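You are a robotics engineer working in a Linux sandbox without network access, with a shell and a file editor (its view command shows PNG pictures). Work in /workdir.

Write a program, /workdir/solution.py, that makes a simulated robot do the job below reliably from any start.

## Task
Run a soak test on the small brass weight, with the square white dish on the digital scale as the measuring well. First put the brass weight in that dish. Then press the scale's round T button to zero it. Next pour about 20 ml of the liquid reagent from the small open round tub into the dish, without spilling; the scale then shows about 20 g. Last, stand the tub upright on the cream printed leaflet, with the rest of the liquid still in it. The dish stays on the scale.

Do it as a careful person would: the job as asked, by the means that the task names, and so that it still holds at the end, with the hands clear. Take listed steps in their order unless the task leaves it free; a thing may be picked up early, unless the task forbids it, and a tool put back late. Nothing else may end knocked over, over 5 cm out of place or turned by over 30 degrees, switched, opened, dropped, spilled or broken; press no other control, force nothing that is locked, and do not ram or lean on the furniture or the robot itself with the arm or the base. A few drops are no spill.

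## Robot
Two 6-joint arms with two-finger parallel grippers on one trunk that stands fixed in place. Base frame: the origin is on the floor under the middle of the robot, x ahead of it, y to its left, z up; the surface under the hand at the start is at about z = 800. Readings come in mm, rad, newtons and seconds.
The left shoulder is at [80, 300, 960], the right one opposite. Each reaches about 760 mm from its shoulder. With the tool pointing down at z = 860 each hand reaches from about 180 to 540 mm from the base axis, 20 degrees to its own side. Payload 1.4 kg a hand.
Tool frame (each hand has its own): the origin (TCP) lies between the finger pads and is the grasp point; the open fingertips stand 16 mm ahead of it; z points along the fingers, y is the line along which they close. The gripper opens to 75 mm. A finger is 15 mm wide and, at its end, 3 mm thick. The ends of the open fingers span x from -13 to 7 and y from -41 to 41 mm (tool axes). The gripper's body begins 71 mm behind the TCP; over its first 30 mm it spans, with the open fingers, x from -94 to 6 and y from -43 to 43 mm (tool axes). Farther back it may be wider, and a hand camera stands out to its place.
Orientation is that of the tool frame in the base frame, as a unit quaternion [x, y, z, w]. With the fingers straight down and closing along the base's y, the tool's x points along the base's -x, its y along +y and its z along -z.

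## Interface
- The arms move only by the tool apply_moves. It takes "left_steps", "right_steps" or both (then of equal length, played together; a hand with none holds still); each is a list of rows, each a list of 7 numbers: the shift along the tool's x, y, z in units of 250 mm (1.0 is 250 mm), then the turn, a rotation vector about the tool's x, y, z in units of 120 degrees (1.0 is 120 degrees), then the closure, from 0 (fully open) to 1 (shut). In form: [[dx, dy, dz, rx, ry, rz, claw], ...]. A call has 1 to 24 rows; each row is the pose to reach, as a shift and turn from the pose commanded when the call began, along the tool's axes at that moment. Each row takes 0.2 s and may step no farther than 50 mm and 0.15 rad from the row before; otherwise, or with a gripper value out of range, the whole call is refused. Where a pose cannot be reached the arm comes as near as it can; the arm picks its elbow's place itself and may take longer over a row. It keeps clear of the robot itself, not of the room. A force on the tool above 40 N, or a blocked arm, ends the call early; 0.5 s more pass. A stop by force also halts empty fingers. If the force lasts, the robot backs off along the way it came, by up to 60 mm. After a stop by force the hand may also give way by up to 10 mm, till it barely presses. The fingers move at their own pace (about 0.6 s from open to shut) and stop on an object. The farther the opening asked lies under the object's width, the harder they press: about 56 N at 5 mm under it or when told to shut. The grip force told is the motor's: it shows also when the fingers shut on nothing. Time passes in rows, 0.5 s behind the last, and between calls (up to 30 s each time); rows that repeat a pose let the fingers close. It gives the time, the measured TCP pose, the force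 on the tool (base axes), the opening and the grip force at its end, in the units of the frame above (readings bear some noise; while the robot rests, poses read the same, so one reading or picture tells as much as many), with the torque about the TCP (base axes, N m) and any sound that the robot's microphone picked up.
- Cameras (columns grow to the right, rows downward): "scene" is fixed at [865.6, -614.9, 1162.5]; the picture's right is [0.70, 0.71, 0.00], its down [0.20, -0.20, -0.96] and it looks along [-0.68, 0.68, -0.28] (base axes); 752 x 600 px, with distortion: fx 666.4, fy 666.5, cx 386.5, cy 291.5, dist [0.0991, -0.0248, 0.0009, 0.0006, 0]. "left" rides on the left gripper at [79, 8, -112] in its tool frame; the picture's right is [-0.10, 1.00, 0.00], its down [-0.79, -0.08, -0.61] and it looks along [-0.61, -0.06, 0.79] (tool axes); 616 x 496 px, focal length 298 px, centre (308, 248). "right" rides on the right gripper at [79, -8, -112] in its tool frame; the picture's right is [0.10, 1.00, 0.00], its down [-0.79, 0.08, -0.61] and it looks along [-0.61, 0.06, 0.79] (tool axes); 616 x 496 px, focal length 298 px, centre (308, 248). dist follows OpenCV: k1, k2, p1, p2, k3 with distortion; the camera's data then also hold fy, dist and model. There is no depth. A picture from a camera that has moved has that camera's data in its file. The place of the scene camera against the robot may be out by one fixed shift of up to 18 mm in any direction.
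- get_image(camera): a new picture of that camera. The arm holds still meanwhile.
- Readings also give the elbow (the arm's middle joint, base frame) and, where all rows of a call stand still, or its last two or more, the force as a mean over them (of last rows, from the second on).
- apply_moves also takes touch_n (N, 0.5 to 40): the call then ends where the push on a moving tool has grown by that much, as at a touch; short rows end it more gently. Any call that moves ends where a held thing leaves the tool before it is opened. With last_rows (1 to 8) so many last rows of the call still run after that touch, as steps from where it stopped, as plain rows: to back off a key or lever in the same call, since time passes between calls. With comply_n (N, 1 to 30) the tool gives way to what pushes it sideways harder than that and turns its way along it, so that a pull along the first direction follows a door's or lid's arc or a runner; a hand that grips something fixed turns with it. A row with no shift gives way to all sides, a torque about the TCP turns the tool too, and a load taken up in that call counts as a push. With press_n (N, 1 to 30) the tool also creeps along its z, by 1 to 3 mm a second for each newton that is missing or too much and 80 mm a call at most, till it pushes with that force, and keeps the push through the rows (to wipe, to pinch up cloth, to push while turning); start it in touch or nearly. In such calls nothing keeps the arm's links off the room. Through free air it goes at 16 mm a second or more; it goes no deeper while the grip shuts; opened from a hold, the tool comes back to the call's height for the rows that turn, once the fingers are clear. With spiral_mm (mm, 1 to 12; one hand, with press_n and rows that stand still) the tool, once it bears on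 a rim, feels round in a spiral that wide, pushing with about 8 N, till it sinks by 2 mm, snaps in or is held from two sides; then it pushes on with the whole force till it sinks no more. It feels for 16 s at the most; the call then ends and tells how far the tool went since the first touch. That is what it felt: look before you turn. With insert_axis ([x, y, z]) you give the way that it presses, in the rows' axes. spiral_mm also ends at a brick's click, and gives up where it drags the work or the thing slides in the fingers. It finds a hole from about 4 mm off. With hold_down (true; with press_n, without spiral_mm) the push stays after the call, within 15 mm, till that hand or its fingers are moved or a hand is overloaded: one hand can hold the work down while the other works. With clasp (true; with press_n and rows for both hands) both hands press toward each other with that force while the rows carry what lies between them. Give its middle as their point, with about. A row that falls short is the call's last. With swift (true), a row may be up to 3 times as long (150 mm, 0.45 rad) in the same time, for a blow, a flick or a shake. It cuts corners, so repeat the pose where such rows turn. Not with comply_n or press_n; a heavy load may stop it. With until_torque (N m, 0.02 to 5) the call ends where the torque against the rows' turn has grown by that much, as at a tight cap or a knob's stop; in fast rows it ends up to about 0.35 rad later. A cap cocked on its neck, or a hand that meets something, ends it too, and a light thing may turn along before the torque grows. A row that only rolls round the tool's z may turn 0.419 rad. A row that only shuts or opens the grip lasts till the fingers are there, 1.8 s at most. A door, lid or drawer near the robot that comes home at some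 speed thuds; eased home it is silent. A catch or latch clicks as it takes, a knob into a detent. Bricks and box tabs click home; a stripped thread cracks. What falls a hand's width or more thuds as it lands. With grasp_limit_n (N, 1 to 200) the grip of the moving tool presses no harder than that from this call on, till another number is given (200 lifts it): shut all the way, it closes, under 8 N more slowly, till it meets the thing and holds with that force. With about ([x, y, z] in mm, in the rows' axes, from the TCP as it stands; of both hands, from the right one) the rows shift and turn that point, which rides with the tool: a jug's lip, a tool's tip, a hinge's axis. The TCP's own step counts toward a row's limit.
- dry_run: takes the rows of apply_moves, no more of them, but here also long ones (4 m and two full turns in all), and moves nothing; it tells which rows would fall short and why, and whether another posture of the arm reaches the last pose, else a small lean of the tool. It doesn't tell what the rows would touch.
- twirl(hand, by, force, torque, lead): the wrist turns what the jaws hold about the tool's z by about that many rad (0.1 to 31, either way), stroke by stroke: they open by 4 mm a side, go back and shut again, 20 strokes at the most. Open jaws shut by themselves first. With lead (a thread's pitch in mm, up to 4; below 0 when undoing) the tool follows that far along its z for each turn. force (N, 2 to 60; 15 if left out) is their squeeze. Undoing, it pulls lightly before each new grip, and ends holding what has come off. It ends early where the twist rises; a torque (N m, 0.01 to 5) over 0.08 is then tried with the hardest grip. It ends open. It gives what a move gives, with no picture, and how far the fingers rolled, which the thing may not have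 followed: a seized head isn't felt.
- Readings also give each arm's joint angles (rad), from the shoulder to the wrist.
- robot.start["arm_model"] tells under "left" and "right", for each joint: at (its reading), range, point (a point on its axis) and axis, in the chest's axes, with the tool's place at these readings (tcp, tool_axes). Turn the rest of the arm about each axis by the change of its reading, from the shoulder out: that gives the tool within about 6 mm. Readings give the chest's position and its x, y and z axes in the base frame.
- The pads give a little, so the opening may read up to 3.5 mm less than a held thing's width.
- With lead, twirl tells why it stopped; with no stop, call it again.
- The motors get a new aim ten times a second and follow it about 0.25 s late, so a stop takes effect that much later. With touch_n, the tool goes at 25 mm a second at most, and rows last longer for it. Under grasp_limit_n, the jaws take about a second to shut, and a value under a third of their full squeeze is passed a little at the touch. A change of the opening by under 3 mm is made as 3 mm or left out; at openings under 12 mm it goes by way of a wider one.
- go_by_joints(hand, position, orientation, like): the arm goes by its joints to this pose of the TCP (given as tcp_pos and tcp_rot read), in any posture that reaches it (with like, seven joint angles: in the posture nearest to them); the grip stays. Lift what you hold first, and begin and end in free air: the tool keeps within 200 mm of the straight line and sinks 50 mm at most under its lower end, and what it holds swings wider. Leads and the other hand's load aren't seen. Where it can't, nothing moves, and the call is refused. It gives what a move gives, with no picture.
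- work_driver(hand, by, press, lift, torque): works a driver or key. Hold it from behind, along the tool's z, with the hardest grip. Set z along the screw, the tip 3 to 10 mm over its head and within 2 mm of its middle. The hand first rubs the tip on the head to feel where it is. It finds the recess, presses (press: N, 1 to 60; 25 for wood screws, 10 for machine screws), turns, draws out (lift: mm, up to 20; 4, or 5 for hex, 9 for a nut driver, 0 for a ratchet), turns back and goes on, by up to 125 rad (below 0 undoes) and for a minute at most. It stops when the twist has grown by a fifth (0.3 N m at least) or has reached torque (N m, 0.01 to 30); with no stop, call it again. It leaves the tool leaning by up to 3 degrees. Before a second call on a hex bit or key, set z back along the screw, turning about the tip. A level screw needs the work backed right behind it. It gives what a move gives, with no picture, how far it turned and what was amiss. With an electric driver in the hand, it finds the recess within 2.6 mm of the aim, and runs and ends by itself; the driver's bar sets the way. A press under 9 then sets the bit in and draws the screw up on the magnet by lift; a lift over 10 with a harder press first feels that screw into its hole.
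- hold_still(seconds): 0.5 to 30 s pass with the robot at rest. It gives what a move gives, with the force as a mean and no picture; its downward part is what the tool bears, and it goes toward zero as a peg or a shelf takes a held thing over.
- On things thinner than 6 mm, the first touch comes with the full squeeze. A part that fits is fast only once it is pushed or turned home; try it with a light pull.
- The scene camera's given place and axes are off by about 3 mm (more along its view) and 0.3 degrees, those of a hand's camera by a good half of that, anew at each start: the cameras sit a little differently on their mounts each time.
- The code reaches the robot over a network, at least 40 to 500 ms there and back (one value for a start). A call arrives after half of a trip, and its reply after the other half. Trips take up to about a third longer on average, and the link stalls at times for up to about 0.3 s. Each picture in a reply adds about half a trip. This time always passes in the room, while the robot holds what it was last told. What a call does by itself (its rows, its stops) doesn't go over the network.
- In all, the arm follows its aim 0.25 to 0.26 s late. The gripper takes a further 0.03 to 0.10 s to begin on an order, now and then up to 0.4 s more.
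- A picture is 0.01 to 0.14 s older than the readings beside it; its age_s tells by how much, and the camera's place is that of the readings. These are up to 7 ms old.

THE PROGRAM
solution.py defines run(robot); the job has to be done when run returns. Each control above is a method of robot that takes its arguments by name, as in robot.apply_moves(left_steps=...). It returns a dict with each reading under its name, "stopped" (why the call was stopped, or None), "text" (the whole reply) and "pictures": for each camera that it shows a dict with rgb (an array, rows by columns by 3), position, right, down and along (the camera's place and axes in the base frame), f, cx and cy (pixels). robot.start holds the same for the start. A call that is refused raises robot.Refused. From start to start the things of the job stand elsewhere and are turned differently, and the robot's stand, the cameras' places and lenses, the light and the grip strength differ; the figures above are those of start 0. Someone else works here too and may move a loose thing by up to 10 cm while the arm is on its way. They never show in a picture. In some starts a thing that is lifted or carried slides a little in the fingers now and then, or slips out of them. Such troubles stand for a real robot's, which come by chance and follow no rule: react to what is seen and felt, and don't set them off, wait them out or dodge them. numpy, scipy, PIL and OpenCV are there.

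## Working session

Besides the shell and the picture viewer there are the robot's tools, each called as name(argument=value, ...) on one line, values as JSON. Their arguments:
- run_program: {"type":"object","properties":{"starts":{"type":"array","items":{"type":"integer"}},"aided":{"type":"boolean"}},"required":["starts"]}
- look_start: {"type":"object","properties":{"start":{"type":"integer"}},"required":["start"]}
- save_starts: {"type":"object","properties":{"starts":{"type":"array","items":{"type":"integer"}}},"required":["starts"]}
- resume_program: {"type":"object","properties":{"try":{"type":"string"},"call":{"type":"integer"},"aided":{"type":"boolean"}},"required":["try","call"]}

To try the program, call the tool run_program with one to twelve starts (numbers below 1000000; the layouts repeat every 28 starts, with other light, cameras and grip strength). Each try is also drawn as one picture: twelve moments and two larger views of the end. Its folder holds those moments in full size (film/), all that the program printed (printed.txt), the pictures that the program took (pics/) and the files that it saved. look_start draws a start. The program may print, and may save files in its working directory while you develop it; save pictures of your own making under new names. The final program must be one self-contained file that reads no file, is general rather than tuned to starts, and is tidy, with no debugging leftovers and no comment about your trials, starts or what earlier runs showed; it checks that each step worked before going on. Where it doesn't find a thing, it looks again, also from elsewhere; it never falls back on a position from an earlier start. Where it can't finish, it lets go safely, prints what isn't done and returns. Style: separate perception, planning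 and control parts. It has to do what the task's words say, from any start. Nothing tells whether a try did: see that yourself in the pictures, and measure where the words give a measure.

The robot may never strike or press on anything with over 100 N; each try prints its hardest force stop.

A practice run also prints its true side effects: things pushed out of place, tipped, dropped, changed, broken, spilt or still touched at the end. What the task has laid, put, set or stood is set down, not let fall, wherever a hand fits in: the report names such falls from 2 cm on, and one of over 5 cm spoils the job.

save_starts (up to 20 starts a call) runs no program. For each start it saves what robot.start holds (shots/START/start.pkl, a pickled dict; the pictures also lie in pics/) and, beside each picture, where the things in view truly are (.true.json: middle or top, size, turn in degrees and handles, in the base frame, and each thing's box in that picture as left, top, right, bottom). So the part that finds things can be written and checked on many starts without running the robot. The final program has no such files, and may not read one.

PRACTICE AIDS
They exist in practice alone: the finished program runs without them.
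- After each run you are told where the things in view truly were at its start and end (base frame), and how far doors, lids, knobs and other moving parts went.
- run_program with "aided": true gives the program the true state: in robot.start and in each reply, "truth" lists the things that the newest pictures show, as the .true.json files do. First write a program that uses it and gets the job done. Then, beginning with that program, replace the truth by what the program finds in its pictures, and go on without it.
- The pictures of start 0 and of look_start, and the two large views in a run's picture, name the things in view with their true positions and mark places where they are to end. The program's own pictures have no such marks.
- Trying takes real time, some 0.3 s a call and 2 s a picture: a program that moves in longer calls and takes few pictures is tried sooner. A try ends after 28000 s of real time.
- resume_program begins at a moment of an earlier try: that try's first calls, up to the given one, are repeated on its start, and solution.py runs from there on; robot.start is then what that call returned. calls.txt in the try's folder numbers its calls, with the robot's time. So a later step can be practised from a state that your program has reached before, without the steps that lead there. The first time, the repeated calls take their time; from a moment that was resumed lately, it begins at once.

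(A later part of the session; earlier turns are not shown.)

run_program(starts=[132,129,118,150])

```text
start 132: the program ran to its end; ended at 483 s after 307 calls; force stops 0; side effects: none; picture: runs/012_start132/film.png
truly, at the start (base frame, mm): brass ballast weight middle [464.0, -419.0, 807.0], turned 175.0 degrees; parts dish middle [470.0, -200.0, 829.0], turned 0.0 degrees; kitchen scale tare button middle [505.0, -286.0, 819.0], slid to -0.0 (shut 0.0, open 2.0); ballast tub middle [278.0, -117.0, 829.0], turned 136.0 degrees; instruction leaflet middle [590.0, 40.0, 800.0], its own corners [[478.0, 104.0, 800.0], [493.0, -46.0, 800.0], [702.0, -24.0, 800.0], [687.0, 126.0, 800.0]], 100% lying open; charger plug middle [510.0, -781.0, 805.0], turned 0.0 degrees; pod motor middle [564.0, -514.0, 823.0], turned 0.0 degrees; toothed track middle [560.0, -515.0, 802.0], slid to -0.0 (shut -130.0, open 140.0); sponge middle [690.0, 510.0, 876.0]; sticky tab middle [777.0, 172.0, 801.0], turned 8.0 degrees; release card middle [780.0, 150.0, 800.0], turned 8.0 degrees; sticky tab middle [783.0, 128.0, 801.0], turned 8.0 degrees
truly, at the end (base frame, mm): brass ballast weight middle [457.0, -207.0, 829.0], turned -154.0 degrees; parts dish middle [472.0, -205.0, 829.0], turned 0.0 degrees; kitchen scale tare button middle [505.0, -286.0, 819.0], slid to -0.0 (shut 0.0, open 2.0); ballast tub middle [597.0, 37.0, 829.0], turned 166.0 degrees; instruction leaflet middle [594.0, 38.0, 800.0], its own corners [[481.0, 101.0, 800.0], [498.0, -48.0, 800.0], [706.0, -24.0, 800.0], [689.0, 125.0, 800.0]], 100% lying open; kitchen scale middle [450.0, -200.0, 809.0], turned 0.0 degrees; pod motor middle [564.0, -514.0, 823.0], turned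 0.0 degrees; toothed track middle [560.0, -515.0, 802.0], slid to -0.0 (shut -130.0, open 140.0)
truly, parts that move: kitchen scale tare button slides from 0 (shut) to 2 (open) mm: -0 at the start, -0 to 2 on the way, -0 at the end; toothed track slides from -130 (shut) to 140 (open) mm: -0 at the start, -0 to -0 on the way, -0 at the end; tail left key slides from 0 (shut) to 2 (open) mm: -0 at the start, -0 to -0 on the way, -0 at the end; tail right key slides from 0 (shut) to 2 (open) mm: -0 at the start, -0 to -0 on the way, -0 at the end; battery lid turns from 0 (shut) to 105 (open) degrees: -0 at the start, -0 to -0 on the way, -0 at the end; rocker arm turns from 0 (shut) to 35 (open) degrees: -0 at the start, -0 to -0 on the way, -0 at the end; climb key slides from 0 (shut) to 2 (open) mm: -0 at the start, -0 to -0 on the way, -0 at the end; channel switch slides from 0 (shut) to 8 (open) mm: 8 at the start, 8 to 8 on the way, 8 at the end
Trying to pour 20 g into the dish: the tub has slid too far in the fingers to pour from.
Trying to pour 20 g into the dish: the tub has slid too far in the fingers to pour from.
Trying to pour 20 g into the dish: the tub has slipped out of the fingers.
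Trying to pour 20 g into the dish: the tub has slid too far in the fingers to pour from.
Trying to pour 20 g into the dish: the tub has slid too far in the fingers to pour from.
Trying to pour 20 g into the dish: the display cannot be followed.
Done; the scale shows 20 g.

start 129: the program ran to its end; ended at 316 s after 209 calls; force stops 0; side effects: none; picture: runs/012_start129/film.png
truly, at the start (base frame, mm): brass ballast weight middle [330.0, -399.0, 807.0], turned -51.0 degrees; parts dish middle [570.0, -200.0, 829.0], turned 0.0 degrees; kitchen scale tare button middle [605.0, -286.0, 819.0], slid to -0.0 (shut 0.0, open 2.0); ballast tub middle [504.0, -25.0, 829.0], turned -91.0 degrees; instruction leaflet middle [690.0, 40.0, 800.0], its own corners [[578.0, 104.0, 800.0], [593.0, -46.0, 800.0], [802.0, -24.0, 800.0], [787.0, 126.0, 800.0]], 100% lying open; kitchen scale middle [550.0, -200.0, 809.0], turned 0.0 degrees; pod power switch middle [657.0, -506.0, 843.0], slid to 0.0 (shut 0.0, open 6.0); pod motor middle [664.0, -514.0, 823.0], turned 0.0 degrees; toothed track middle [660.0, -515.0, 802.0], slid to -0.0 (shut -130.0, open 140.0); tail lead middle [784.0, -496.0, 804.0]; sponge middle [790.0, 510.0, 876.0]
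truly, at the end (base frame, mm): brass ballast weight middle [557.0, -200.0, 829.0], turned -19.0 degrees; parts dish middle [570.0, -200.0, 829.0], turned 0.0 degrees; kitchen scale tare button middle [605.0, -286.0, 819.0], slid to -0.0 (shut 0.0, open 2.0); ballast tub middle [675.0, 46.0, 829.0], turned -79.0 degrees; instruction leaflet middle [692.0, 39.0, 800.0], its own corners [[580.0, 103.0, 800.0], [596.0, -46.0, 800.0], [804.0, -24.0, 800.0], [789.0, 125.0, 800.0]], 100% lying open; kitchen scale middle [550.0, -200.0, 809.0], turned 0.0 degrees
truly, parts that move: kitchen scale tare button slides from 0 (shut) to 2 (open) mm: -0 at the start, -0 to 2 on the way, -0 at the end; pod power switch slides from 0 (shut) to 6 (open) mm: 0 at the start, 0 to 0 on the way, 0 at the end; toothed track slides from -130 (shut) to 140 (open) mm: -0 at the start, -0 to -0 on the way, -0 at the end; tail left key slides from 0 (shut) to 2 (open) mm: -0 at the start, -0 to -0 on the way, -0 at the end; tail right key slides from 0 (shut) to 2 (open) mm: -0 at the start, -0 to -0 on the way, -0 at the end; channel switch slides from 0 (shut) to 8 (open) mm: 8 at the start, 8 to 8 on the way, 8 at the end; remote power switch slides from 0 (shut) to 8 (open) mm: 0 at the start, 0 to 0 on the way, 0 at the end; battery lid turns from 0 (shut) to 105 (open) degrees: -0 at the start, -0 to -0 on the way, -0 at the end
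Trying to stand the tub on the leaflet: the leaflet is out of reach.
Trying to stand the tub on the leaflet: the leaflet is out of reach.
Done; the scale shows 20 g.

start 118: the program ran to its end; ended at 251 s after 177 calls; force stops 0; side effects: none; picture: runs/012_start118/film.png
truly, at the start (base frame, mm): brass ballast weight middle [525.0, -421.0, 807.0], turned 127.0 degrees; parts dish middle [570.0, -150.0, 829.0], turned 0.0 degrees; kitchen scale tare button middle [605.0, -236.0, 819.0], slid to -0.0 (shut 0.0, open 2.0); ballast tub middle [503.0, 98.0, 829.0], turned -113.0 degrees; instruction leaflet middle [690.0, 90.0, 800.0], its own corners [[578.0, 154.0, 800.0], [593.0, 4.0, 800.0], [802.0, 26.0, 800.0], [787.0, 176.0, 800.0]], 100% lying open; pod power switch middle [657.0, -456.0, 843.0], slid to 0.0 (shut 0.0, open 6.0); pod motor middle [664.0, -464.0, 823.0], turned 0.0 degrees; toothed track middle [660.0, -465.0, 802.0], slid to -0.0 (shut -130.0, open 140.0)
truly, at the end (base frame, mm): brass ballast weight middle [561.0, -160.0, 829.0], turned 161.0 degrees; parts dish middle [572.0, -158.0, 829.0], turned 0.0 degrees; kitchen scale tare button middle [605.0, -236.0, 819.0], slid to -0.0 (shut 0.0, open 2.0); ballast tub middle [695.0, 88.0, 829.0], turned -107.0 degrees; instruction leaflet middle [692.0, 90.0, 800.0], its own corners [[579.0, 153.0, 800.0], [595.0, 4.0, 800.0], [804.0, 26.0, 800.0], [788.0, 176.0, 800.0]], 100% lying open; kitchen scale middle [550.0, -150.0, 809.0], turned 0.0 degrees; pod power switch middle [657.0, -456.0, 843.0], slid to 0.0 (shut 0.0, open 6.0); pod motor middle [664.0, -464.0, 823.0], turned 0.0 degrees; toothed track middle [660.0, -465.0, 802.0], slid to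 -0.0 (shut -130.0, open 140.0)
truly, parts that move: kitchen scale tare button slides from 0 (shut) to 2 (open) mm: -0 at the start, -0 to 2 on the way, -0 at the end; pod power switch slides from 0 (shut) to 6 (open) mm: 0 at the start, 0 to 0 on the way, 0 at the end; toothed track slides from -130 (shut) to 140 (open) mm: -0 at the start, -0 to -0 on the way, -0 at the end; tail left key slides from 0 (shut) to 2 (open) mm: -0 at the start, -0 to -0 on the way, -0 at the end; tail right key slides from 0 (shut) to 2 (open) mm: -0 at the start, -0 to -0 on the way, -0 at the end; rocker arm turns from 0 (shut) to 35 (open) degrees: -0 at the start, -0 to -0 on the way, -0 at the end; battery lid turns from 0 (shut) to 105 (open) degrees: -0 at the start, -0 to -0 on the way, -0 at the end; channel switch slides from 0 (shut) to 8 (open) mm: 8 at the start, 8 to 8 on the way, 8 at the end
Done; the scale shows 20 g.

start 150: the program ran to its end; ended at 270 s after 262 calls; force stops 0; side effects: none; picture: runs/012_start150/film.png
truly, at the start (base frame, mm): brass ballast weight middle [298.0, -379.0, 807.0], turned -114.0 degrees; parts dish middle [470.0, -200.0, 829.0], turned 0.0 degrees; kitchen scale tare button middle [505.0, -286.0, 819.0], slid to -0.0 (shut 0.0, open 2.0); ballast tub middle [355.0, -19.0, 829.0], turned -45.0 degrees; instruction leaflet middle [590.0, 40.0, 800.0], its own corners [[478.0, 104.0, 800.0], [493.0, -46.0, 800.0], [702.0, -24.0, 800.0], [687.0, 126.0, 800.0]], 100% lying open; kitchen scale middle [450.0, -200.0, 809.0], turned 0.0 degrees; pod power switch middle [557.0, -506.0, 843.0], slid to 0.0 (shut 0.0, open 6.0); pod motor middle [564.0, -514.0, 823.0], turned 0.0 degrees; toothed track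 middle [560.0, -515.0, 802.0], slid to -0.0 (shut -130.0, open 140.0); tail lead middle [684.0, -496.0, 804.0]; sponge middle [690.0, 510.0, 876.0]; sticky tab middle [777.0, 172.0, 801.0], turned 8.0 degrees; release card middle [780.0, 150.0, 800.0], turned 8.0 degrees; sticky tab middle [783.0, 128.0, 801.0], turned 8.0 degrees; yellow tail fin middle [830.0, -240.0, 803.0], turned 0.0 degrees
truly, at the end (base frame, mm): brass ballast weight middle [455.0, -203.0, 829.0], turned -87.0 degrees; parts dish middle [471.0, -201.0, 829.0], turned 0.0 degrees; kitchen scale tare button middle [505.0, -286.0, 819.0], slid to -0.0 (shut 0.0, open 2.0); ballast tub middle [594.0, 38.0, 829.0], turned -19.0 degrees; instruction leaflet middle [591.0, 40.0, 800.0], its own corners [[478.0, 103.0, 800.0], [495.0, -46.0, 800.0], [703.0, -24.0, 800.0], [687.0, 125.0, 800.0]], 100% lying open; kitchen scale middle [450.0, -200.0, 809.0], turned 0.0 degrees; pod motor middle [564.0, -514.0, 823.0], turned 0.0 degrees; toothed track middle [560.0, -515.0, 802.0], slid to -0.0 (shut -130.0, open 140.0)
truly, parts that move: kitchen scale tare button slides from 0 (shut) to 2 (open) mm: -0 at the start, -0 to 2 on the way, -0 at the end; pod power switch slides from 0 (shut) to 6 (open) mm: 0 at the start, 0 to 0 on the way, 0 at the end; toothed track slides from -130 (shut) to 140 (open) mm: -0 at the start, -0 to -0 on the way, -0 at the end; tail left key slides from 0 (shut) to 2 (open) mm: -0 at the start, -0 to -0 on the way, -0 at the end; battery lid turns from 0 (shut) to 105 (open) degrees: -0 at the start, -0 to -0 on the way, -0 at the end; tail right key slides from 0 (shut) to 2 (open) mm: -0 at the start, -0 to -0 on the way, -0 at the end; channel switch slides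 from 0 (shut) to 8 (open) mm: 8 at the start, 8 to 8 on the way, 8 at the end; remote power switch slides from 0 (shut) to 8 (open) mm: 0 at the start, 0 to 0 on the way, 0 at the end
Done; the scale shows 20 g.
```

```bash
cd /workdir && cat > dev/show.sh <<'E'
#!/bin/sh
# show.sh RUN [from to]: condensed debug log
f=$(ls -d /workdir/runs/*$1* | tail -1)/debug.txt
grep -v "view " $f | sed -e 's/  */ /g' -e 's/\[ /[/g' -e 's/ \]/]/g' -e 's/ err .*//' | sed -n "${2:-1},${3:-9999}p" | cut -c1-140
E
chmod +x dev/show.sh; dev/show.sh 012_start118 | grep -vE "saw .* (scale|leaflet|tub)" | sed -n 1,200p
```

```text
 saw scene weight 1.00/1.00 [522.6 -419.1]
4.6 move right [273.9 -584. 950.] left [-1.5 0.3 -0.1] [-0.1 0. 0.] w 75.0 q3 1.42 F [-0.4, 0.7, -1.4]
6.3 move left [396.8 297.1 950.] left [0. 0.1 0.2] [-0.1 -0.1 0.1] w 75.0 q3 1.43 F [2.4, -0.9, -1.7]
10.2 move right [335.6 -210.3 1090.] left [-0.2 1.9 1.5] [0.1 -0.1 0.2] w 75.0 q3 1.44 F [-2.3, -1.8, -2.9]
 saw right dish 0.99/1.00 [564.6 -149.9]
 saw right weight 1.00/1.00 [519.5 -420.2]
13.5 move left [335.6 210.5 1090.] left [-2. 0.4 -0.3] [0.4 0.3 -0.1] w 75.0 q3 1.43 F [-0.5, 1.3, -2.7]
 saw left dish 1.00/1.00 [566.3 -149.5]
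 saw left weight 1.00/1.00 [522.6 -420.2]
16.7 move left [306. 343.5 1050.] left [1.6 -0.1 1.9] [-0. -1. 0.1] w 75.0 q3 1.57 F [1.0, -0.1, 2.4]
19.4 move right [506.1 -159.9 994.9] left [0.3 -1.1 -1.5] [0. 0.2 0.1] w 75.0 q3 0.98 F [-4.1, -0.6, -0.9]
 saw right dish 0.99/1.00 [568.6 -150.1]
23.0 move right [511.2 -410.7 929.4] left [0.2 0. 0.3] [-0.3 0.1 -0.2] w 75.0 q3 1.31 F [-4.7, 1.6, -0.7]
 saw right weight 1.00/1.00 [523.5 -423.1]
 weight hand right 20.0
26.6 move right [518.2 -421.7 861.2] left [2.7 -1.7 2.2] [0. -0.4 0.] w 40.0 q3 1.38 F [-3.0, 1.6, -0.2]
 saw right weight 1.00/1.00 [523.5 -423.3]
28.1 move right [518.2 -421.9 830.2] left [-2.5 0.1 -1.3] [0.1 0.2 0.1] w 40.0 q3 1.42 F [-2.2, 1.0, 2.7]
 saw right weight 1.00/1.00 [523.6 -423.2]
29.7 move right [518.3 -421.8 826.2] left [1.3 -0.2 -0.6] [-0.1 -0.3 -0.4] w 40.0 q3 1.44 F [0.6, 0.1, 1.5]
32.0 move right [517. -421.6 808.4] left [-1.2 1.1 -9.1] [0.1 0.3 0.1] w 40.0 q3 1.45 F [1.0, -0.4, 6.2]
 lower [10.4 8.] left 1.1 [-0.3, 1.1, 3.5]
 saw right weight 1.00/1.00 [523.4 -423.]
 grip 9.5 31.8
39.4 move right [517.8 -424.4 839.1] left [-0.2 -0.3 6.] [-0.2 -0.3 0.1] w 9.5 q3 1.41 F [0.0, 0.9, -2.3]
41.0 move right [517.9 -424.2 863.1] left [-0.1 0.2 0.5] [-0. -0. -0.] w 9.5 q3 1.34 F [0.6, -0.6, -2.0]
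45.9 move right [554.5 -154.9 873.2] left [-0.9 -1.1 -6.6] [-0.3 0.6 -0.] w 9.5 q3 1.00 F [1.0, 0.0, -0.2]
 saw right dish 0.94/0.81 [567.2 -150.9]
48.6 move right [554.3 -154.7 849.2] left [0.3 0. 2.1] [-0.1 -0.3 -0.2] w 9.5 q3 1.07 F [0.6, -1.1, 1.6]
50.9 move right [554. -154.8 828.2] left [-0.6 -0.1 -9.8] [-0. 0.2 0.] w 9.5 q3 1.10 F [5.6, 0.9, 6.5]
 lower [8.9] left -0.2 [-6.7, -1.7, 2.2]
55.4 move right [539.9 -158.9 880.7] left [1.3 0.2 7.8] [0.3 -0.9 0.] w 27.5 q3 1.12 F [6.4, 1.9, -0.3]
56.6 move right [538.5 -159. 883.] left [-1.9 -0.1 -3.5] [-0.1 0.3 0.1] w 27.5 q3 1.07 F [2.9, 1.3, -2.0]
57.9 move right [541.4 -147.2 929.4] left [-0. -1.6 -1.1] [0.1 0.2 -0.2] w 27.5 q3 0.97 F [8.6, 1.9, 0.5]
 saw right dish 0.99/1.00 [569.8 -158.7]
 saw right weight 1.00/1.00 [560.1 -160.3]
62.6 move right [486.2 -161.5 994.9] left [-1.7 -0.3 5.3] [0. 0.1 0.1] w 0.0 q3 1.15 F [6.5, 1.2, 1.6]
 saw right dish 0.99/1.00 [569.8 -158.8]
65.8 move right [598. -237.9 881.8] left [-2.8 -0.9 -4.7] [-0.3 0.6 0.2] w 0.0 q3 0.92 F [-8.3, -1.2, -2.4]
 saw right dish 0.94/0.80 [569.9 -158.8]
67.7 move right [598.1 -237.9 850.8] left [3.5 1.2 3.1] [0.1 -0.5 -0.] w 0.0 q3 1.05 F [4.2, 1.1, 2.9]
 saw right dish 0.98/0.78 [569.9 -158.7]
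70.0 move right [598.1 -237.8 848.8] left [-2.1 0.6 -2.] [-0.1 0.1 -0.] w 0.0 q3 1.02 F [-9.1, -1.4, -0.7]
71.2 move right [598.1 -237.8 848.8] left [1.8 0.9 3.3] [-0. -0.3 -0.] w 0.0 q3 1.05 F [13.2, 0.9, 0.2]
72.8 move right [598.1 -237.8 848.8] left [-1.4 -0.2 -2.8] [0.2 0.3 0.] w 0.0 q3 1.03 F [-4.3, 0.1, -1.2]
76.9 move right [599.5 -237.6 821.8] left [-0.4 0.3 -12.3] [-0.1 0.6 0.1] w 0.0 q3 1.09 F [1.5, 0.1, 6.6]
 lower [14.8 15.] left -2.7 [-2.1, 0.0, 3.0]
79.5 move right [600.1 -238.2 874.7] left [1.7 1. 6.6] [0.1 -1.3 0.] w 0.0 q3 0.96 F [5.0, 0.9, -1.9]
83.2 move right [306. -343.3 1050.] left [-1.3 0.4 -4.] [0.4 1.4 -0.1] w 0.0 q3 1.61 F [0.6, 0.3, 1.2]
 read 0 0.96 0.89
 pour (array([561.9, -145. , 865.]), -29.999999999999996, -70.0)
88.6 move left [478.4 -87.3 965.3] left [1.4 0.2 -6.7] [0.3 0.1 -0.] w 75.0 q3 0.98 F [-4.8, 5.2, -1.2]
 saw left dish 0.99/1.00 [569.5 -160.4]
91.7 move left [483.5 93.9 929.4] left [-1.1 0.2 10.3] [-0.6 -0.4 0.] w 75.0 q3 1.21 F [2.8, -2.5, 1.0]
 saw left dish 0.95/0.46 [569.2 -159.8]
 pour (array([552.7, -137.9, 865.]), -14.999999999999998, -70.0)
96.4 move left [435.2 125.7 878.4] left [-2. 0.9 -8.] [0.7 0.7 0.2] w 75.0 q3 2.38 F [3.8, -2.3, -0.5]
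98.5 move left [435.8 125.3 878.4] left [0.2 -0.5 1.3] [-0.1 0. 0.1] w 75.0 q3 2.40 F [1.5, 0.5, 3.5]
100.6 move left [461.8 113.2 858.4] left [-1.6 -0.1 -0.] [-0.1 -0.3 -0.2] w 75.0 q3 2.30 F [-5.5, 3.1, 1.3]
102.5 move left [461.8 113.1 858.4] left [1. -1.8 1.7] [0.1 0. -0.2] w 75.0 q3 2.32 F [0.3, 0.0, 1.7]
103.9 move left [461.8 113.1 858.4] left [-1.8 0. -1.] [0.2 0.2 -0.1] w 75.0 q3 2.30 F [-1.7, 2.4, -0.5]
105.2 move left [461.8 113.1 858.4] left [1.5 -1.4 2.6] [-0.3 -0.4 -0.2] w 75.0 q3 2.31 F [0.1, 0.8, 0.5]
106.5 move left [461.8 113.1 858.4] left [-1.5 1.7 -1.6] [-0. 0.1 0.1] w 75.0 q3 2.30 F [-2.6, 1.5, -0.8]
109.1 move left [499. 95.9 829.7] left [1.1 0.8 -2.3] [0.2 0. 0.4] w 75.0 q3 2.15 F [-3.9, 1.7, 1.8]
 grip 64.7 21.6
115.7 move left [499.6 95.3 869.5] left [6.6 -2.8 11.1] [-0.9 -2. 0.1] w 64.7 q3 2.13 F [-0.5, 0.4, -3.6]
 hold [-2. -0.6 33.4] [-0.3 -0.1 0.2] 0.97
 pour (array([553.8, -138.9, 865.]), -29.999999999999996, -62.0)
118.2 move left [493.1 98. 888.5] left [-1.5 1. -0.4] [0.1 0.1 0.] w 64.7 q3 2.08 F [3.2, -0.7, -4.5]
123.7 move left [537.8 -85.4 901.4] left [0.6 -0.3 -1.] [-0.2 0.7 -0.1] w 64.7 q3 1.35 F [-5.6, 4.4, -1.8]
 saw left dish 0.85/0.59 [570.4 -160.4]
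 read 0 0.96 0.87
 hold [-2.3 -0.3 33.3] [-0.1 -0.1 0.2] 0.97
 pour (array([553.8, -138.7, 865.]), -29.999999999999996, -62.0)
126.7 move left [537.7 -84.8 901.3] left [0.3 0.2 -0.4] [0. -0.2 0.2] w 64.7 q3 1.34 F [-7.0, 5.7, -3.4]
 hold [-2.3 0.3 33.6] [-0.2 -0. 0.2] 0.97
 TILT 0.0 0
129.9 move left [547.1 -87.2 904.8] left [0.4 1.3 -2.] [0.2 -0.2 0.3] w 64.7 q3 1.16 F [1.6, -1.2, -0.6]
 read 0 0.96 0.87
 hold [-2.3 -0.6 33.5] [-0.2 -0.3 0.2] 1.00
 TILT 8.0 0
135.0 move left [556.7 -90.8 907.7] left [0.2 0.3 -0.2] [0.2 0.1 -0.] w 64.7 q3 1.00 F [-6.2, 4.8, -1.7]
 read 0 0.97 0.89
 hold [-2.3 -0.4 33.1] [-0.3 -0.2 0.2] 1.00
 TILT 16.0 0
139.8 move left [566.1 -95.8 906.7] left [-0.4 -1.4 -0.] [-0.3 -0.2 -0.3] w 64.7 q3 0.82 F [-9.6, 8.1, -3.0]
 read 0 0.97 0.90
 hold [-2.5 -0.4 33.1] [-0.3 -0.2 0.2] 0.97
 TILT 24.0 0
143.6 move left [569.5 -97.9 905.4] left [1.2 -1.2 0.8] [0.1 -0.1 0.1] w 64.7 q3 0.80 F [-6.2, 5.7, -1.7]
 read 0 0.97 0.88
 hold [-2.4 -0.6 33.2] [-0.2 0. 0.2] 0.99
 TILT 27.0 0
147.4 move left [572.8 -100.3 903.9] left [-0.9 1.4 -0.1] [-0. 0. 0.1] w 64.7 q3 0.70 F [-7.1, 5.4, -2.6]
 read 0 0.97 0.90
 hold [-2.4 -1. 33.] [-0.3 -0.1 0.2] 0.99
 TILT 30.0 0
151.2 move left [576.1 -102.8 902.4] left [0.1 1. -0.9] [0. 0.2 0.2] w 64.7 q3 0.67 F [-1.1, 0.6, 0.2]
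 read 0 0.97 0.91
 hold [-2.7 -0.8 33.2] [-0.2 -0.2 0.2] 0.96
 TILT 33.0 0
155.0 move left [579.2 -105.4 900.7] left [0.7 -0.6 0.6] [-0.1 -0.2 0.] w 64.7 q3 0.66 F [-5.9, 2.8, -0.9]
 read 0 0.96 0.87
 hold [-2.6 -0.9 33.3] [-0.4 -0.1 0.2] 0.96
 TILT 36.0 0
158.7 move left [581.2 -107.3 899.6] left [-1.8 0.7 -0.7] [0.3 0.2 -0.1] w 64.7 q3 0.62 F [-6.7, 5.1, -1.5]
 read 0 0.97 0.90
 hold [-2.6 -0.9 33.2] [-0.4 0.1 0.2] 0.96
 TILT 39.0 0
162.5 move left [581. -107.5 899.6] left [1.4 -1. 7.3] [-0.3 -0.7 0.4] w 64.7 q3 0.67 F [5.6, -4.0, -2.0]
 read 0 0.97 0.89
 hold [-2.5 -0.9 33.] [-0.3 0. 0.2] 0.96
 TILT 42.0 0
166.2 move left [580.8 -107.7 899.4] left [-0.2 -0.9 0.6] [-0.4 -0.1 -0.1] w 64.7 q3 0.67 F [4.6, -3.5, -0.2]
 read 0 0.97 0.90
 hold [-2.4 -0.7 32.7] [-0.3 0.3 0.2] 0.97
 TILT 45.0 0
170.0 move left [580.5 -108. 899.2] left [-0.3 1.7 -2.2] [0.4 0.2 -0.3] w 64.7 q3 0.69 F [5.6, -5.6, -0.6]
 read 5 0.96 0.87
 read 7 0.96 0.63
 read 7 0.96 0.64
 hold [-2.3 -1.3 32.8] [-0.3 0.4 0.2] 0.97
 TILT 48.0 7
 read 14 0.95 0.80
 read 14 0.95 0.82
 hold [-2.5 -1. 33.] [-0.1 0.2 0.2] 0.97
 TILT 51.0 14
 read 16 0.96 0.88
 read 17 0.95 0.49
 read 17 0.95 0.50
 hold [-2.5 -1. 33.1] [-0.1 0.3 0.2] 0.95
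 TILT 52.3 17
 read 19 0.96 0.75
 read 19 0.96 0.73
 hold [-2.6 -1.1 33.1] [-0.1 0.5 0.2] 0.96
 TILT 52.9 19
 read 20 0.96 0.86
216.8 move left [576.4 -103. 902.2] left [-1.9 1.5 -1.3] [-0.2 0.5 0.1] w 64.5 q3 0.65 F [-0.6, -0.8, -3.2]
219.5 move left [553.5 -89.4 906.8] left [1.7 -1.3 3.2] [-0.2 -0.4 -0.2] w 64.5 q3 1.06 F [5.6, -5.5, -1.1]
221.7 move left [537.7 -84.8 901.3] left [0.2 -0.3 -1.6] [-0.4 0.2 -0.1] w 64.5 q3 1.34 F [5.3, -2.6, -1.3]
 read 20 0.96 0.91
 hold [-2.5 -0.4 33.6] [-0.1 0.7 0.2] 0.96
230.1 move left [686.3 86.8 888.6] left [-1.2 0.8 -7.4] [0.7 1. 0.2] w 64.5 q3 0.93 F [-7.2, 1.9, -1.3]
231.6 move left [686.3 86.8 878.6] left [0.2 -2. 2.] [-0.1 -0.4 -0.3] w 64.5 q3 0.94 F [-1.0, 0.2, 0.7]
 hold [-1.8 -0.3 33.1] [-0.1 1. 0.2] 0.99
233.8 move left [687. 86.9 863.1] left [0.5 -0. -1.3] [-0.1 -0.1 0.2] w 64.5 q3 0.95 F [-1.8, 0.5, 0.8]
 hold [-2. -0.5 33.] [-0.2 0.9 0.2] 0.99
235.8 move left [686.8 86.7 845.] left [-0.6 0.1 -1.] [-0. 0.1 0.] w 64.5 q3 0.98 F [0.4, 0.0, 0.0]
238.3 move left [687.4 86.6 823.1] left [-4.3 1.9 -9.5] [0.6 1.6 -0.1] w 64.5 q3 1.00 F [-1.9, 0.8, 1.3]
 lower [12.9] left -0.5 [5.2, -1.2, -1.5]
244.2 move left [625.8 107.6 881.4] left [-0.5 -0.5 1.3] [-0.3 -0.4 -0.1] w 74.6 q3 1.48 F [4.8, -2.1, -0.4]
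246.1 move left [605.4 105.8 947.6] left [-1. 0. -5.9] [0.2 0.9 0.1] w 74.6 q3 0.99 F [-6.1, 3.3, -0.8]
 saw left dish 1.00/0.36 [570.5 -159.9]
250.7 move left [306. 343.5 1050.] left [-1.7 1.4 -3.4] [-0.3 0.6 0.1] w 74.6 q3 1.58 F [2.0, -0.6, 0.1]
PRINT Done; the scale shows 20 g.
```

```bash
cd /workdir && dev/show.sh 012_start129 | grep -E "hold|pour|PRINT|grip|lower|weight hand|TILT 4|TILT 5" | uniq | tail -32; echo; dev/show.sh 012_start132 | grep -vE "saw .* (scale|leaflet|dish)" | sed -n '/grip 6/,$p' | sed -e 's/ F \[.*//' | cut -c1-110 | head -150
```

```text
 hold [-2.8 -0.4 27.6] [0.4 4.1 -0.] 0.97
 hold [-2.6 -0.5 27.6] [0.5 4.1 -0.] 0.97
 hold [-2.6 -0.4 27.5] [0.5 4.2 -0.] 0.97
 hold [-2.5 -0.2 27.6] [0.5 4.2 -0.] 1.00
 hold [-3.2 -0.1 27.5] [0.7 4.1 -0.] 0.99
 hold [-2.7 -0.3 27.4] [0.7 4.1 -0.] 0.96
 TILT 42.0 0
 hold [-2.9 -0.3 27.7] [0.7 4.1 -0.] 0.94
 TILT 45.0 0
 hold [-2.7 0.1 27.6] [0.6 4.5 -0.] 0.99
 TILT 48.0 0
 hold [-2.6 -0.1 27.6] [0.5 4.4 -0.] 0.99
 TILT 51.0 0
 hold [-2.7 -0.1 27.5] [0.6 4.4 -0.] 0.96
 TILT 54.0 10
 hold [-2.7 -0. 27.5] [0.6 4.4 -0.] 0.97
 TILT 56.4 17
 hold [-3. -0.3 27.6] [0.6 4.2 -0.] 0.94
 TILT 57.0 18
 hold [-2.7 -0.2 27.5] [0.6 4.4 -0.] 0.99
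 TILT 57.4 19
 hold [-1.9 0.2 26.4] [1.6 7.9 -0.] 1.00
PRINT Trying to stand the tub on the leaflet: the leaflet is out of reach.
 hold [-1.7 0.3 26.4] [1.6 7.9 -0.] 1.00
PRINT Trying to stand the tub on the leaflet: the leaflet is out of reach.
 lower [28.9] left 0.0 [0.6, -0.6, -0.5]
 grip 63.6 20.6
 hold [-5.7 0.4 46.3] [0.3 3.4 0.] 0.94
 hold [-5.5 0.8 46.3] [0.3 3.2 0.] 0.95
 hold [-5.6 0.4 46.8] [0.3 3.1 0.] 0.96
 lower [14.6] left -1.1 [-3.6, 1.1, 0.6]
PRINT Done; the scale shows 20 g.

 grip 64.1 21.8
112.6 move left [274.1 -119.4 869.6] left [3. -5. 10.1] [-1.8 -0.9 0.] w 64.8 q3 2.18
 hold [0.3 0.2 56.9] [1.3 0.8 0.3] 0.89
PRINT Trying to pour 20 g into the dish: the tub has slid too far in the fingers to pour from.
 hold [-0.4 0.4 57.2] [1.3 0.3 0.3] 0.93
PRINT Trying to pour 20 g into the dish: the tub has slid too far in the fingers to pour from.
 STOP stopped in row 5 (left hand): the held thing left the tool; the commanded pose is now the measured one
PRINT Trying to pour 20 g into the dish: the tub has slipped out of the fingers.
121.6 move left [280.3 -122.2 964.4] left [-0.4 -2.1 8.6] [-0.8 -0.6 0.] w 46.1 q3 1.98
126.3 move left [306.3 343.3 1050.] left [-0.3 0.2 1.3] [0.3 -0.4 -0.] w 46.1 q3 1.58
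 saw scene tub 1.00/1.00 [257.1 -134.7]
 pour (array([470. , -201.1, 865.]), -29.999999999999996, -62.0)
132.5 move left [390.3 -122.9 965.3] left [0.9 -0.5 -4.6] [0.4 0.2 -0.5] w 46.1 q3 1.26
135.8 move left [243.5 -123.9 929.4] left [0.3 0.4 -1.5] [0.4 0.1 0.4] w 46.1 q3 1.29
 saw left tub 0.96/1.00 [257.6 -134.7]
 pour (array([470.2, -201. , 865.]), -29.999999999999996, -62.0)
143.3 move left [227.4 -68.2 878.4] left [0.9 2.1 1.1] [-0.2 -0.7 0.1] w 74.9 q3 2.42
 saw left tub 0.94/1.00 [257.9 -134.7]
149.0 move left [227.7 -68.2 878.4] left [-0.1 -0.7 1.1] [0.1 0.4 -0.2] w 74.9 q3 2.44
151.4 move left [239.6 -94.3 858.4] left [-0.1 2. -1.1] [0.2 -0. 0.2] w 74.9 q3 2.34
 saw left tub 0.88/1.00 [258. -134.6]
153.6 move left [239.6 -94.3 858.4] left [-0.7 -1.5 1.8] [-0.2 0.2 -0.4] w 74.9 q3 2.35
155.1 move left [239.6 -94.3 858.4] left [0.9 -1. 1.8] [-0.3 -0.6 0.3] w 74.9 q3 2.35
156.4 move left [239.6 -94.3 858.4] left [-0.8 1.6 -1.1] [0.1 -0. -0.1] w 74.9 q3 2.34
157.9 move left [239.6 -94.3 858.4] left [1.4 -2.5 3.] [-0.2 0. -0.] w 74.9 q3 2.36
160.7 move left [256.6 -131.6 829.7] left [-1. 3. -5.5] [0.4 0.3 -0.] w 74.9 q3 2.18
 saw left tub 0.95/0.88 [257.9 -134.6]
162.8 move left [256.5 -131.5 829.7] left [-0.1 -0.5 0.7] [-0. 0.3 -0.] w 74.9 q3 2.20
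 grip 63.4 22.6
169.5 move left [257.1 -130.2 864.4] left [3. -4.5 8.] [-1.9 -0.8 -0.1] w 63.4 q3 2.16
 hold [-6. 0.4 39.] [-0.4 10.3 -0.1] 0.92
 pour (array([456.5, -185.9, 865.]), -29.999999999999996, -62.0)
172.5 move left [254.1 -125.7 901.3] left [0.7 -1.3 1.2] [0.2 0.1 0.1] w 64.4 q3 2.11
178.2 move left [447.3 -126.7 907.] left [-0.2 0. -3.5] [0.2 0.2 0.] w 64.4 q3 1.27
 read 0 0.96 0.96
 hold [-5.9 0.6 41.4] [1.2 13. 0.] 0.93
PRINT Trying to pour 20 g into the dish: the tub has slid too far in the fingers to pour from.
 hold [-5.6 0.7 41.2] [1.2 13.1 0.] 0.90
PRINT Trying to pour 20 g into the dish: the tub has slid too far in the fingers to pour from.
182.6 move left [444.2 -128. 916.2] left [-1. 0.3 0.3] [-0.2 -0. 0.] w 64.4 q3 1.25
188.2 move left [256.2 -129.2 916.2] left [-1.4 -0.4 0.9] [0. -0.1 -0.3] w 64.4 q3 1.81
190.7 move left [256.2 -129.2 871.2] left [0.9 -1. -1.5] [0.2 -0. -0.1] w 64.4 q3 1.92
194.6 move left [255.3 -128.2 831.3] left [-3.9 7.4 -11.1] [2.1 1. -0.1] w 64.4 q3 1.97
 lower [31.4] left 1.1 [-0.4, 0.1, 0.1]
200.9 move left [232. -80.9 901.5] left [-1.8 2.7 -6.1] [0.9 0.4 0.2] w 74.9 q3 2.10
 pour (array([470.5, -201. , 865.]), -29.999999999999996, -62.0)
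203.9 move left [390.7 -122.8 965.3] left [1.6 -1.7 -1.2] [-0.1 -0.1 0.3] w 74.9 q3 1.27
206.7 move left [247.4 -132.1 929.4] left [-1.8 0.9 -1.1] [0.5 0.2 -0.2] w 74.9 q3 1.23
 saw left tub 0.95/1.00 [262.6 -143.1]
 pour (array([470.5, -200.9, 865.]), -29.999999999999996, -62.0)
211.7 move left [232.2 -76.7 878.4] left [0.8 0.9 2.8] [-0.4 -0.8 -0.2] w 74.9 q3 2.39
 saw left tub 0.95/1.00 [262.9 -143.]
213.7 move left [232.5 -76.6 878.4] left [-0.1 -0. 0.] [-0.2 -0. 0.1] w 74.9 q3 2.40
216.1 move left [244.4 -102.7 858.4] left [0.1 -1.1 0.4] [0.1 0.1 0.] w 74.9 q3 2.31
 saw left tub 0.89/1.00 [263. -143.]
221.3 move left [261.6 -139.9 829.7] left [-0.4 -0.1 -1.] [-0. 0. 0.1] w 74.9 q3 2.15
 saw left tub 0.96/0.91 [263. -143.]
 grip 63.4 21.1
228.4 move left [263. -140.3 866.9] left [2.8 -6.5 9.5] [-1.6 -0.8 0.] w 63.4 q3 2.12
 hold [-2.3 0.8 30.5] [0.3 0.4 0.] 1.00
 pour (array([470.7, -200.8, 865.]), -29.999999999999996, -62.0)
231.4 move left [260.2 -133.9 902.3] left [0.2 -0.8 1.] [-0.2 -0.1 -0.1] w 63.4 q3 2.06
237.1 move left [464.1 -144.4 902.3] left [1.3 -0. -2.7] [-0.2 0.1 -0.1] w 63.4 q3 1.40
238.6 move left [464.1 -144.4 898.5] left [0.3 0.5 -1.1] [0.1 0.1 -0.1] w 63.4 q3 1.41
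 read 0 0.96 0.96
 hold [-2.1 0.6 30.8] [0.3 0.4 0.] 1.00
 pour (array([470.8, -200.8, 865.]), -29.999999999999996, -62.0)
242.6 move left [464.3 -144.7 898.8] left [-1.4 1.1 -0.1] [0.2 0.1 -0.1] w 63.4 q3 1.40
 hold [-2.1 0.8 30.4] [0.3 0.5 0.] 1.00
 TILT 0.0 0
246.1 move left [473.4 -148.3 902.5] left [1.2 -0.4 0.2] [0.2 -0. 0.3] w 63.4 q3 1.26
 read 0 0.96 0.96
 hold [-2.2 0.8 30.6] [0.3 0.4 0.] 1.00
 TILT 8.0 0
251.6 move left [482.5 -153.2 905.6] left [-1. -0.7 -0.6] [0.2 0. -0.1] w 63.4 q3 1.09
 read 0 0.96 0.94
 hold [-2.1 0.8 30.3] [0.3 0.6 0.] 1.00
 TILT 16.0 0
257.1 move left [491.3 -159.5 904.7] left [-0.2 -1.7 0.6] [-0.2 -0.1 -0.2] w 63.4 q3 0.96
 read 0 0.96 0.96
 hold [-2.1 0.5 30.3] [0.3 0.6 0.] 1.00
 TILT 24.0 0
261.6 move left [494.4 -162.2 903.5] left [-0.2 -0.4 -0.1] [0. -0.2 -0.1] w 63.4 q3 0.91
 read 0 0.96 0.96
 hold [-2.1 0.5 30.4] [0.3 0.6 0.] 1.00
 TILT 27.0 0
266.0 move left [497.4 -165.1 902.2] left [0.1 0.8 -0.1] [0.2 0.2 0.] w 63.4 q3 0.88
 read 0 0.96 0.97
 hold [-1.9 0.8 30.4] [0.3 0.7 0.] 0.99
 TILT 30.0 0
270.4 move left [500.3 -168.1 900.7] left [0.4 0.1 0.9] [-0.4 -0.4 0.] w 63.4 q3 0.82
 read 0 0.96 0.98
 hold [-1.8 0.2 30.4] [0.4 0.6 0.] 0.97
 TILT 33.0 0
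275.0 move left [503.1 -171.2 899.2] left [-0.4 0.7 -1.8] [0.3 0.1 -0.] w 63.4 q3 0.82
 read 0 0.96 0.99
 hold [-2.1 0.3 30.4] [0.3 0.5 0.] 0.95
 TILT 36.0 0
279.4 move left [504.8 -173.4 898.1] left [-1.2 0.7 -1.1] [0.3 0.4 0.3] w 63.4 q3 0.82
 read 0 0.96 0.98
 hold [-2.1 0.1 30.5] [0.4 0.7 0.] 0.95
 TILT 39.0 0
290.5 move left [504.7 -173.5 898.2] left [1.1 -1.5 3.6] [-0.5 -0.8 -0.2] w 63.4 q3 0.82
 read 0 0.96 0.98
 hold [-1.9 -0. 30.4] [0.4 0.9 0.] 0.96
 TILT 42.0 0
302.4 move left [504.5 -173.6 898.2] left [-0.5 -0.4 2.7] [-0.3 0.2 -0.] w 63.4 q3 0.85
 read 0 0.96 0.97
 hold [-1.8 0. 30.5] [0.5 1. 0.] 0.96
 TILT 45.0 0
314.1 move left [504.2 -173.8 898.1] left [-1.2 -0.9 2.] [0.3 -0.4 -0.1] w 63.4 q3 0.86
 read 0 0.96 0.98
 hold [-2.2 0.3 30.7] [0.5 0.9 0.] 0.95
 TILT 48.0 0
325.7 move left [503.8 -174.1 897.8] left [-0.9 0.3 -1.2] [0.1 0.2 0.2] w 63.4 q3 0.88
330.7 move left [498.4 -166. 901.7] left [0.1 0.1 0.9] [-0.5 0.3 0.] w 63.4 q3 0.86
333.6 move left [476.8 -150. 903.8] left [-1.5 0.1 0.2] [-0.3 0.2 -0.2] w 63.4 q3 1.18
335.8 move left [464.3 -144.7 898.8] left [-0.1 -0.5 -0.7] [0.2 -0.1 -0.2] w 63.4 q3 1.41
PRINT Trying to pour 20 g into the dish: the display cannot be followed.
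 hold [-1.9 1. 30.9] [0.4 0.9 0.] 1.00
 pour (array([470.9, -201.3, 865.]), -29.999999999999996, -62.0)
338.1 move left [464.8 -145. 898.9] left [-0.9 0.7 -4.2] [0.4 0.3 -0.1] w 63.4 q3 1.40
342.8 move right [398. -339.9 938.4] left [1. 0.9 5.8] [0.4 -1.1 0.1] w 0.0 q3 1.98
 read 5 0.96 0.93
 hold [-2. 0.9 30.5] [0.4 0.9 0.] 0.99
 pour (array([471. , -201.4, 865.]), -29.999999999999996, -62.0)
345.9 move left [464.7 -145.2 898.5] left [0.1 -0.3 -2.] [-0.1 0.1 0.1] w 63.4 q3 1.40
347.6 move left [468.2 -146.3 900.] left [-0.8 -0.1 -1.3] [0.2 -0. -0.1] w 63.4 q3 1.34
352.8 move left [490.8 -159.2 904.9] left [0.5 -0.6 -1.] [0.4 -0. -0.2] w 63.4 q3 0.97
357.5 move left [505.2 -174. 898.2] left [0.9 1.2 -0.1] [-0. -0.5 0.2] w 63.4 q3 0.81
 hold [-2. 0.4 30.5] [0.4 1.1 0.] 0.95
 TILT 43.0 5
 read 5 0.96 0.84
 hold [-2. 0.7 30.6] [0.5 1.1 0.] 0.95
 TILT 46.0 5
 read 5 0.96 0.71
 hold [-2.2 -0.1 30.3] [0.4 1.1 0.] 0.95
 TILT 49.0 5
 read 6 0.97 0.84
 read 7 0.96 0.67
 read 8 0.96 0.83
 read 8 0.96 0.82
 hold [-2.3 0.3 30.8] [0.5 1. 0.] 0.92
 TILT 52.0 8
 read 13 0.96 0.94
 read 14 0.95 0.72
 read 15 0.95 0.80
 read 17 0.96 0.74
 read 17 0.96 0.74
 hold [-2.5 0.3 30.6] [0.5 0.9 0.] 0.97
```

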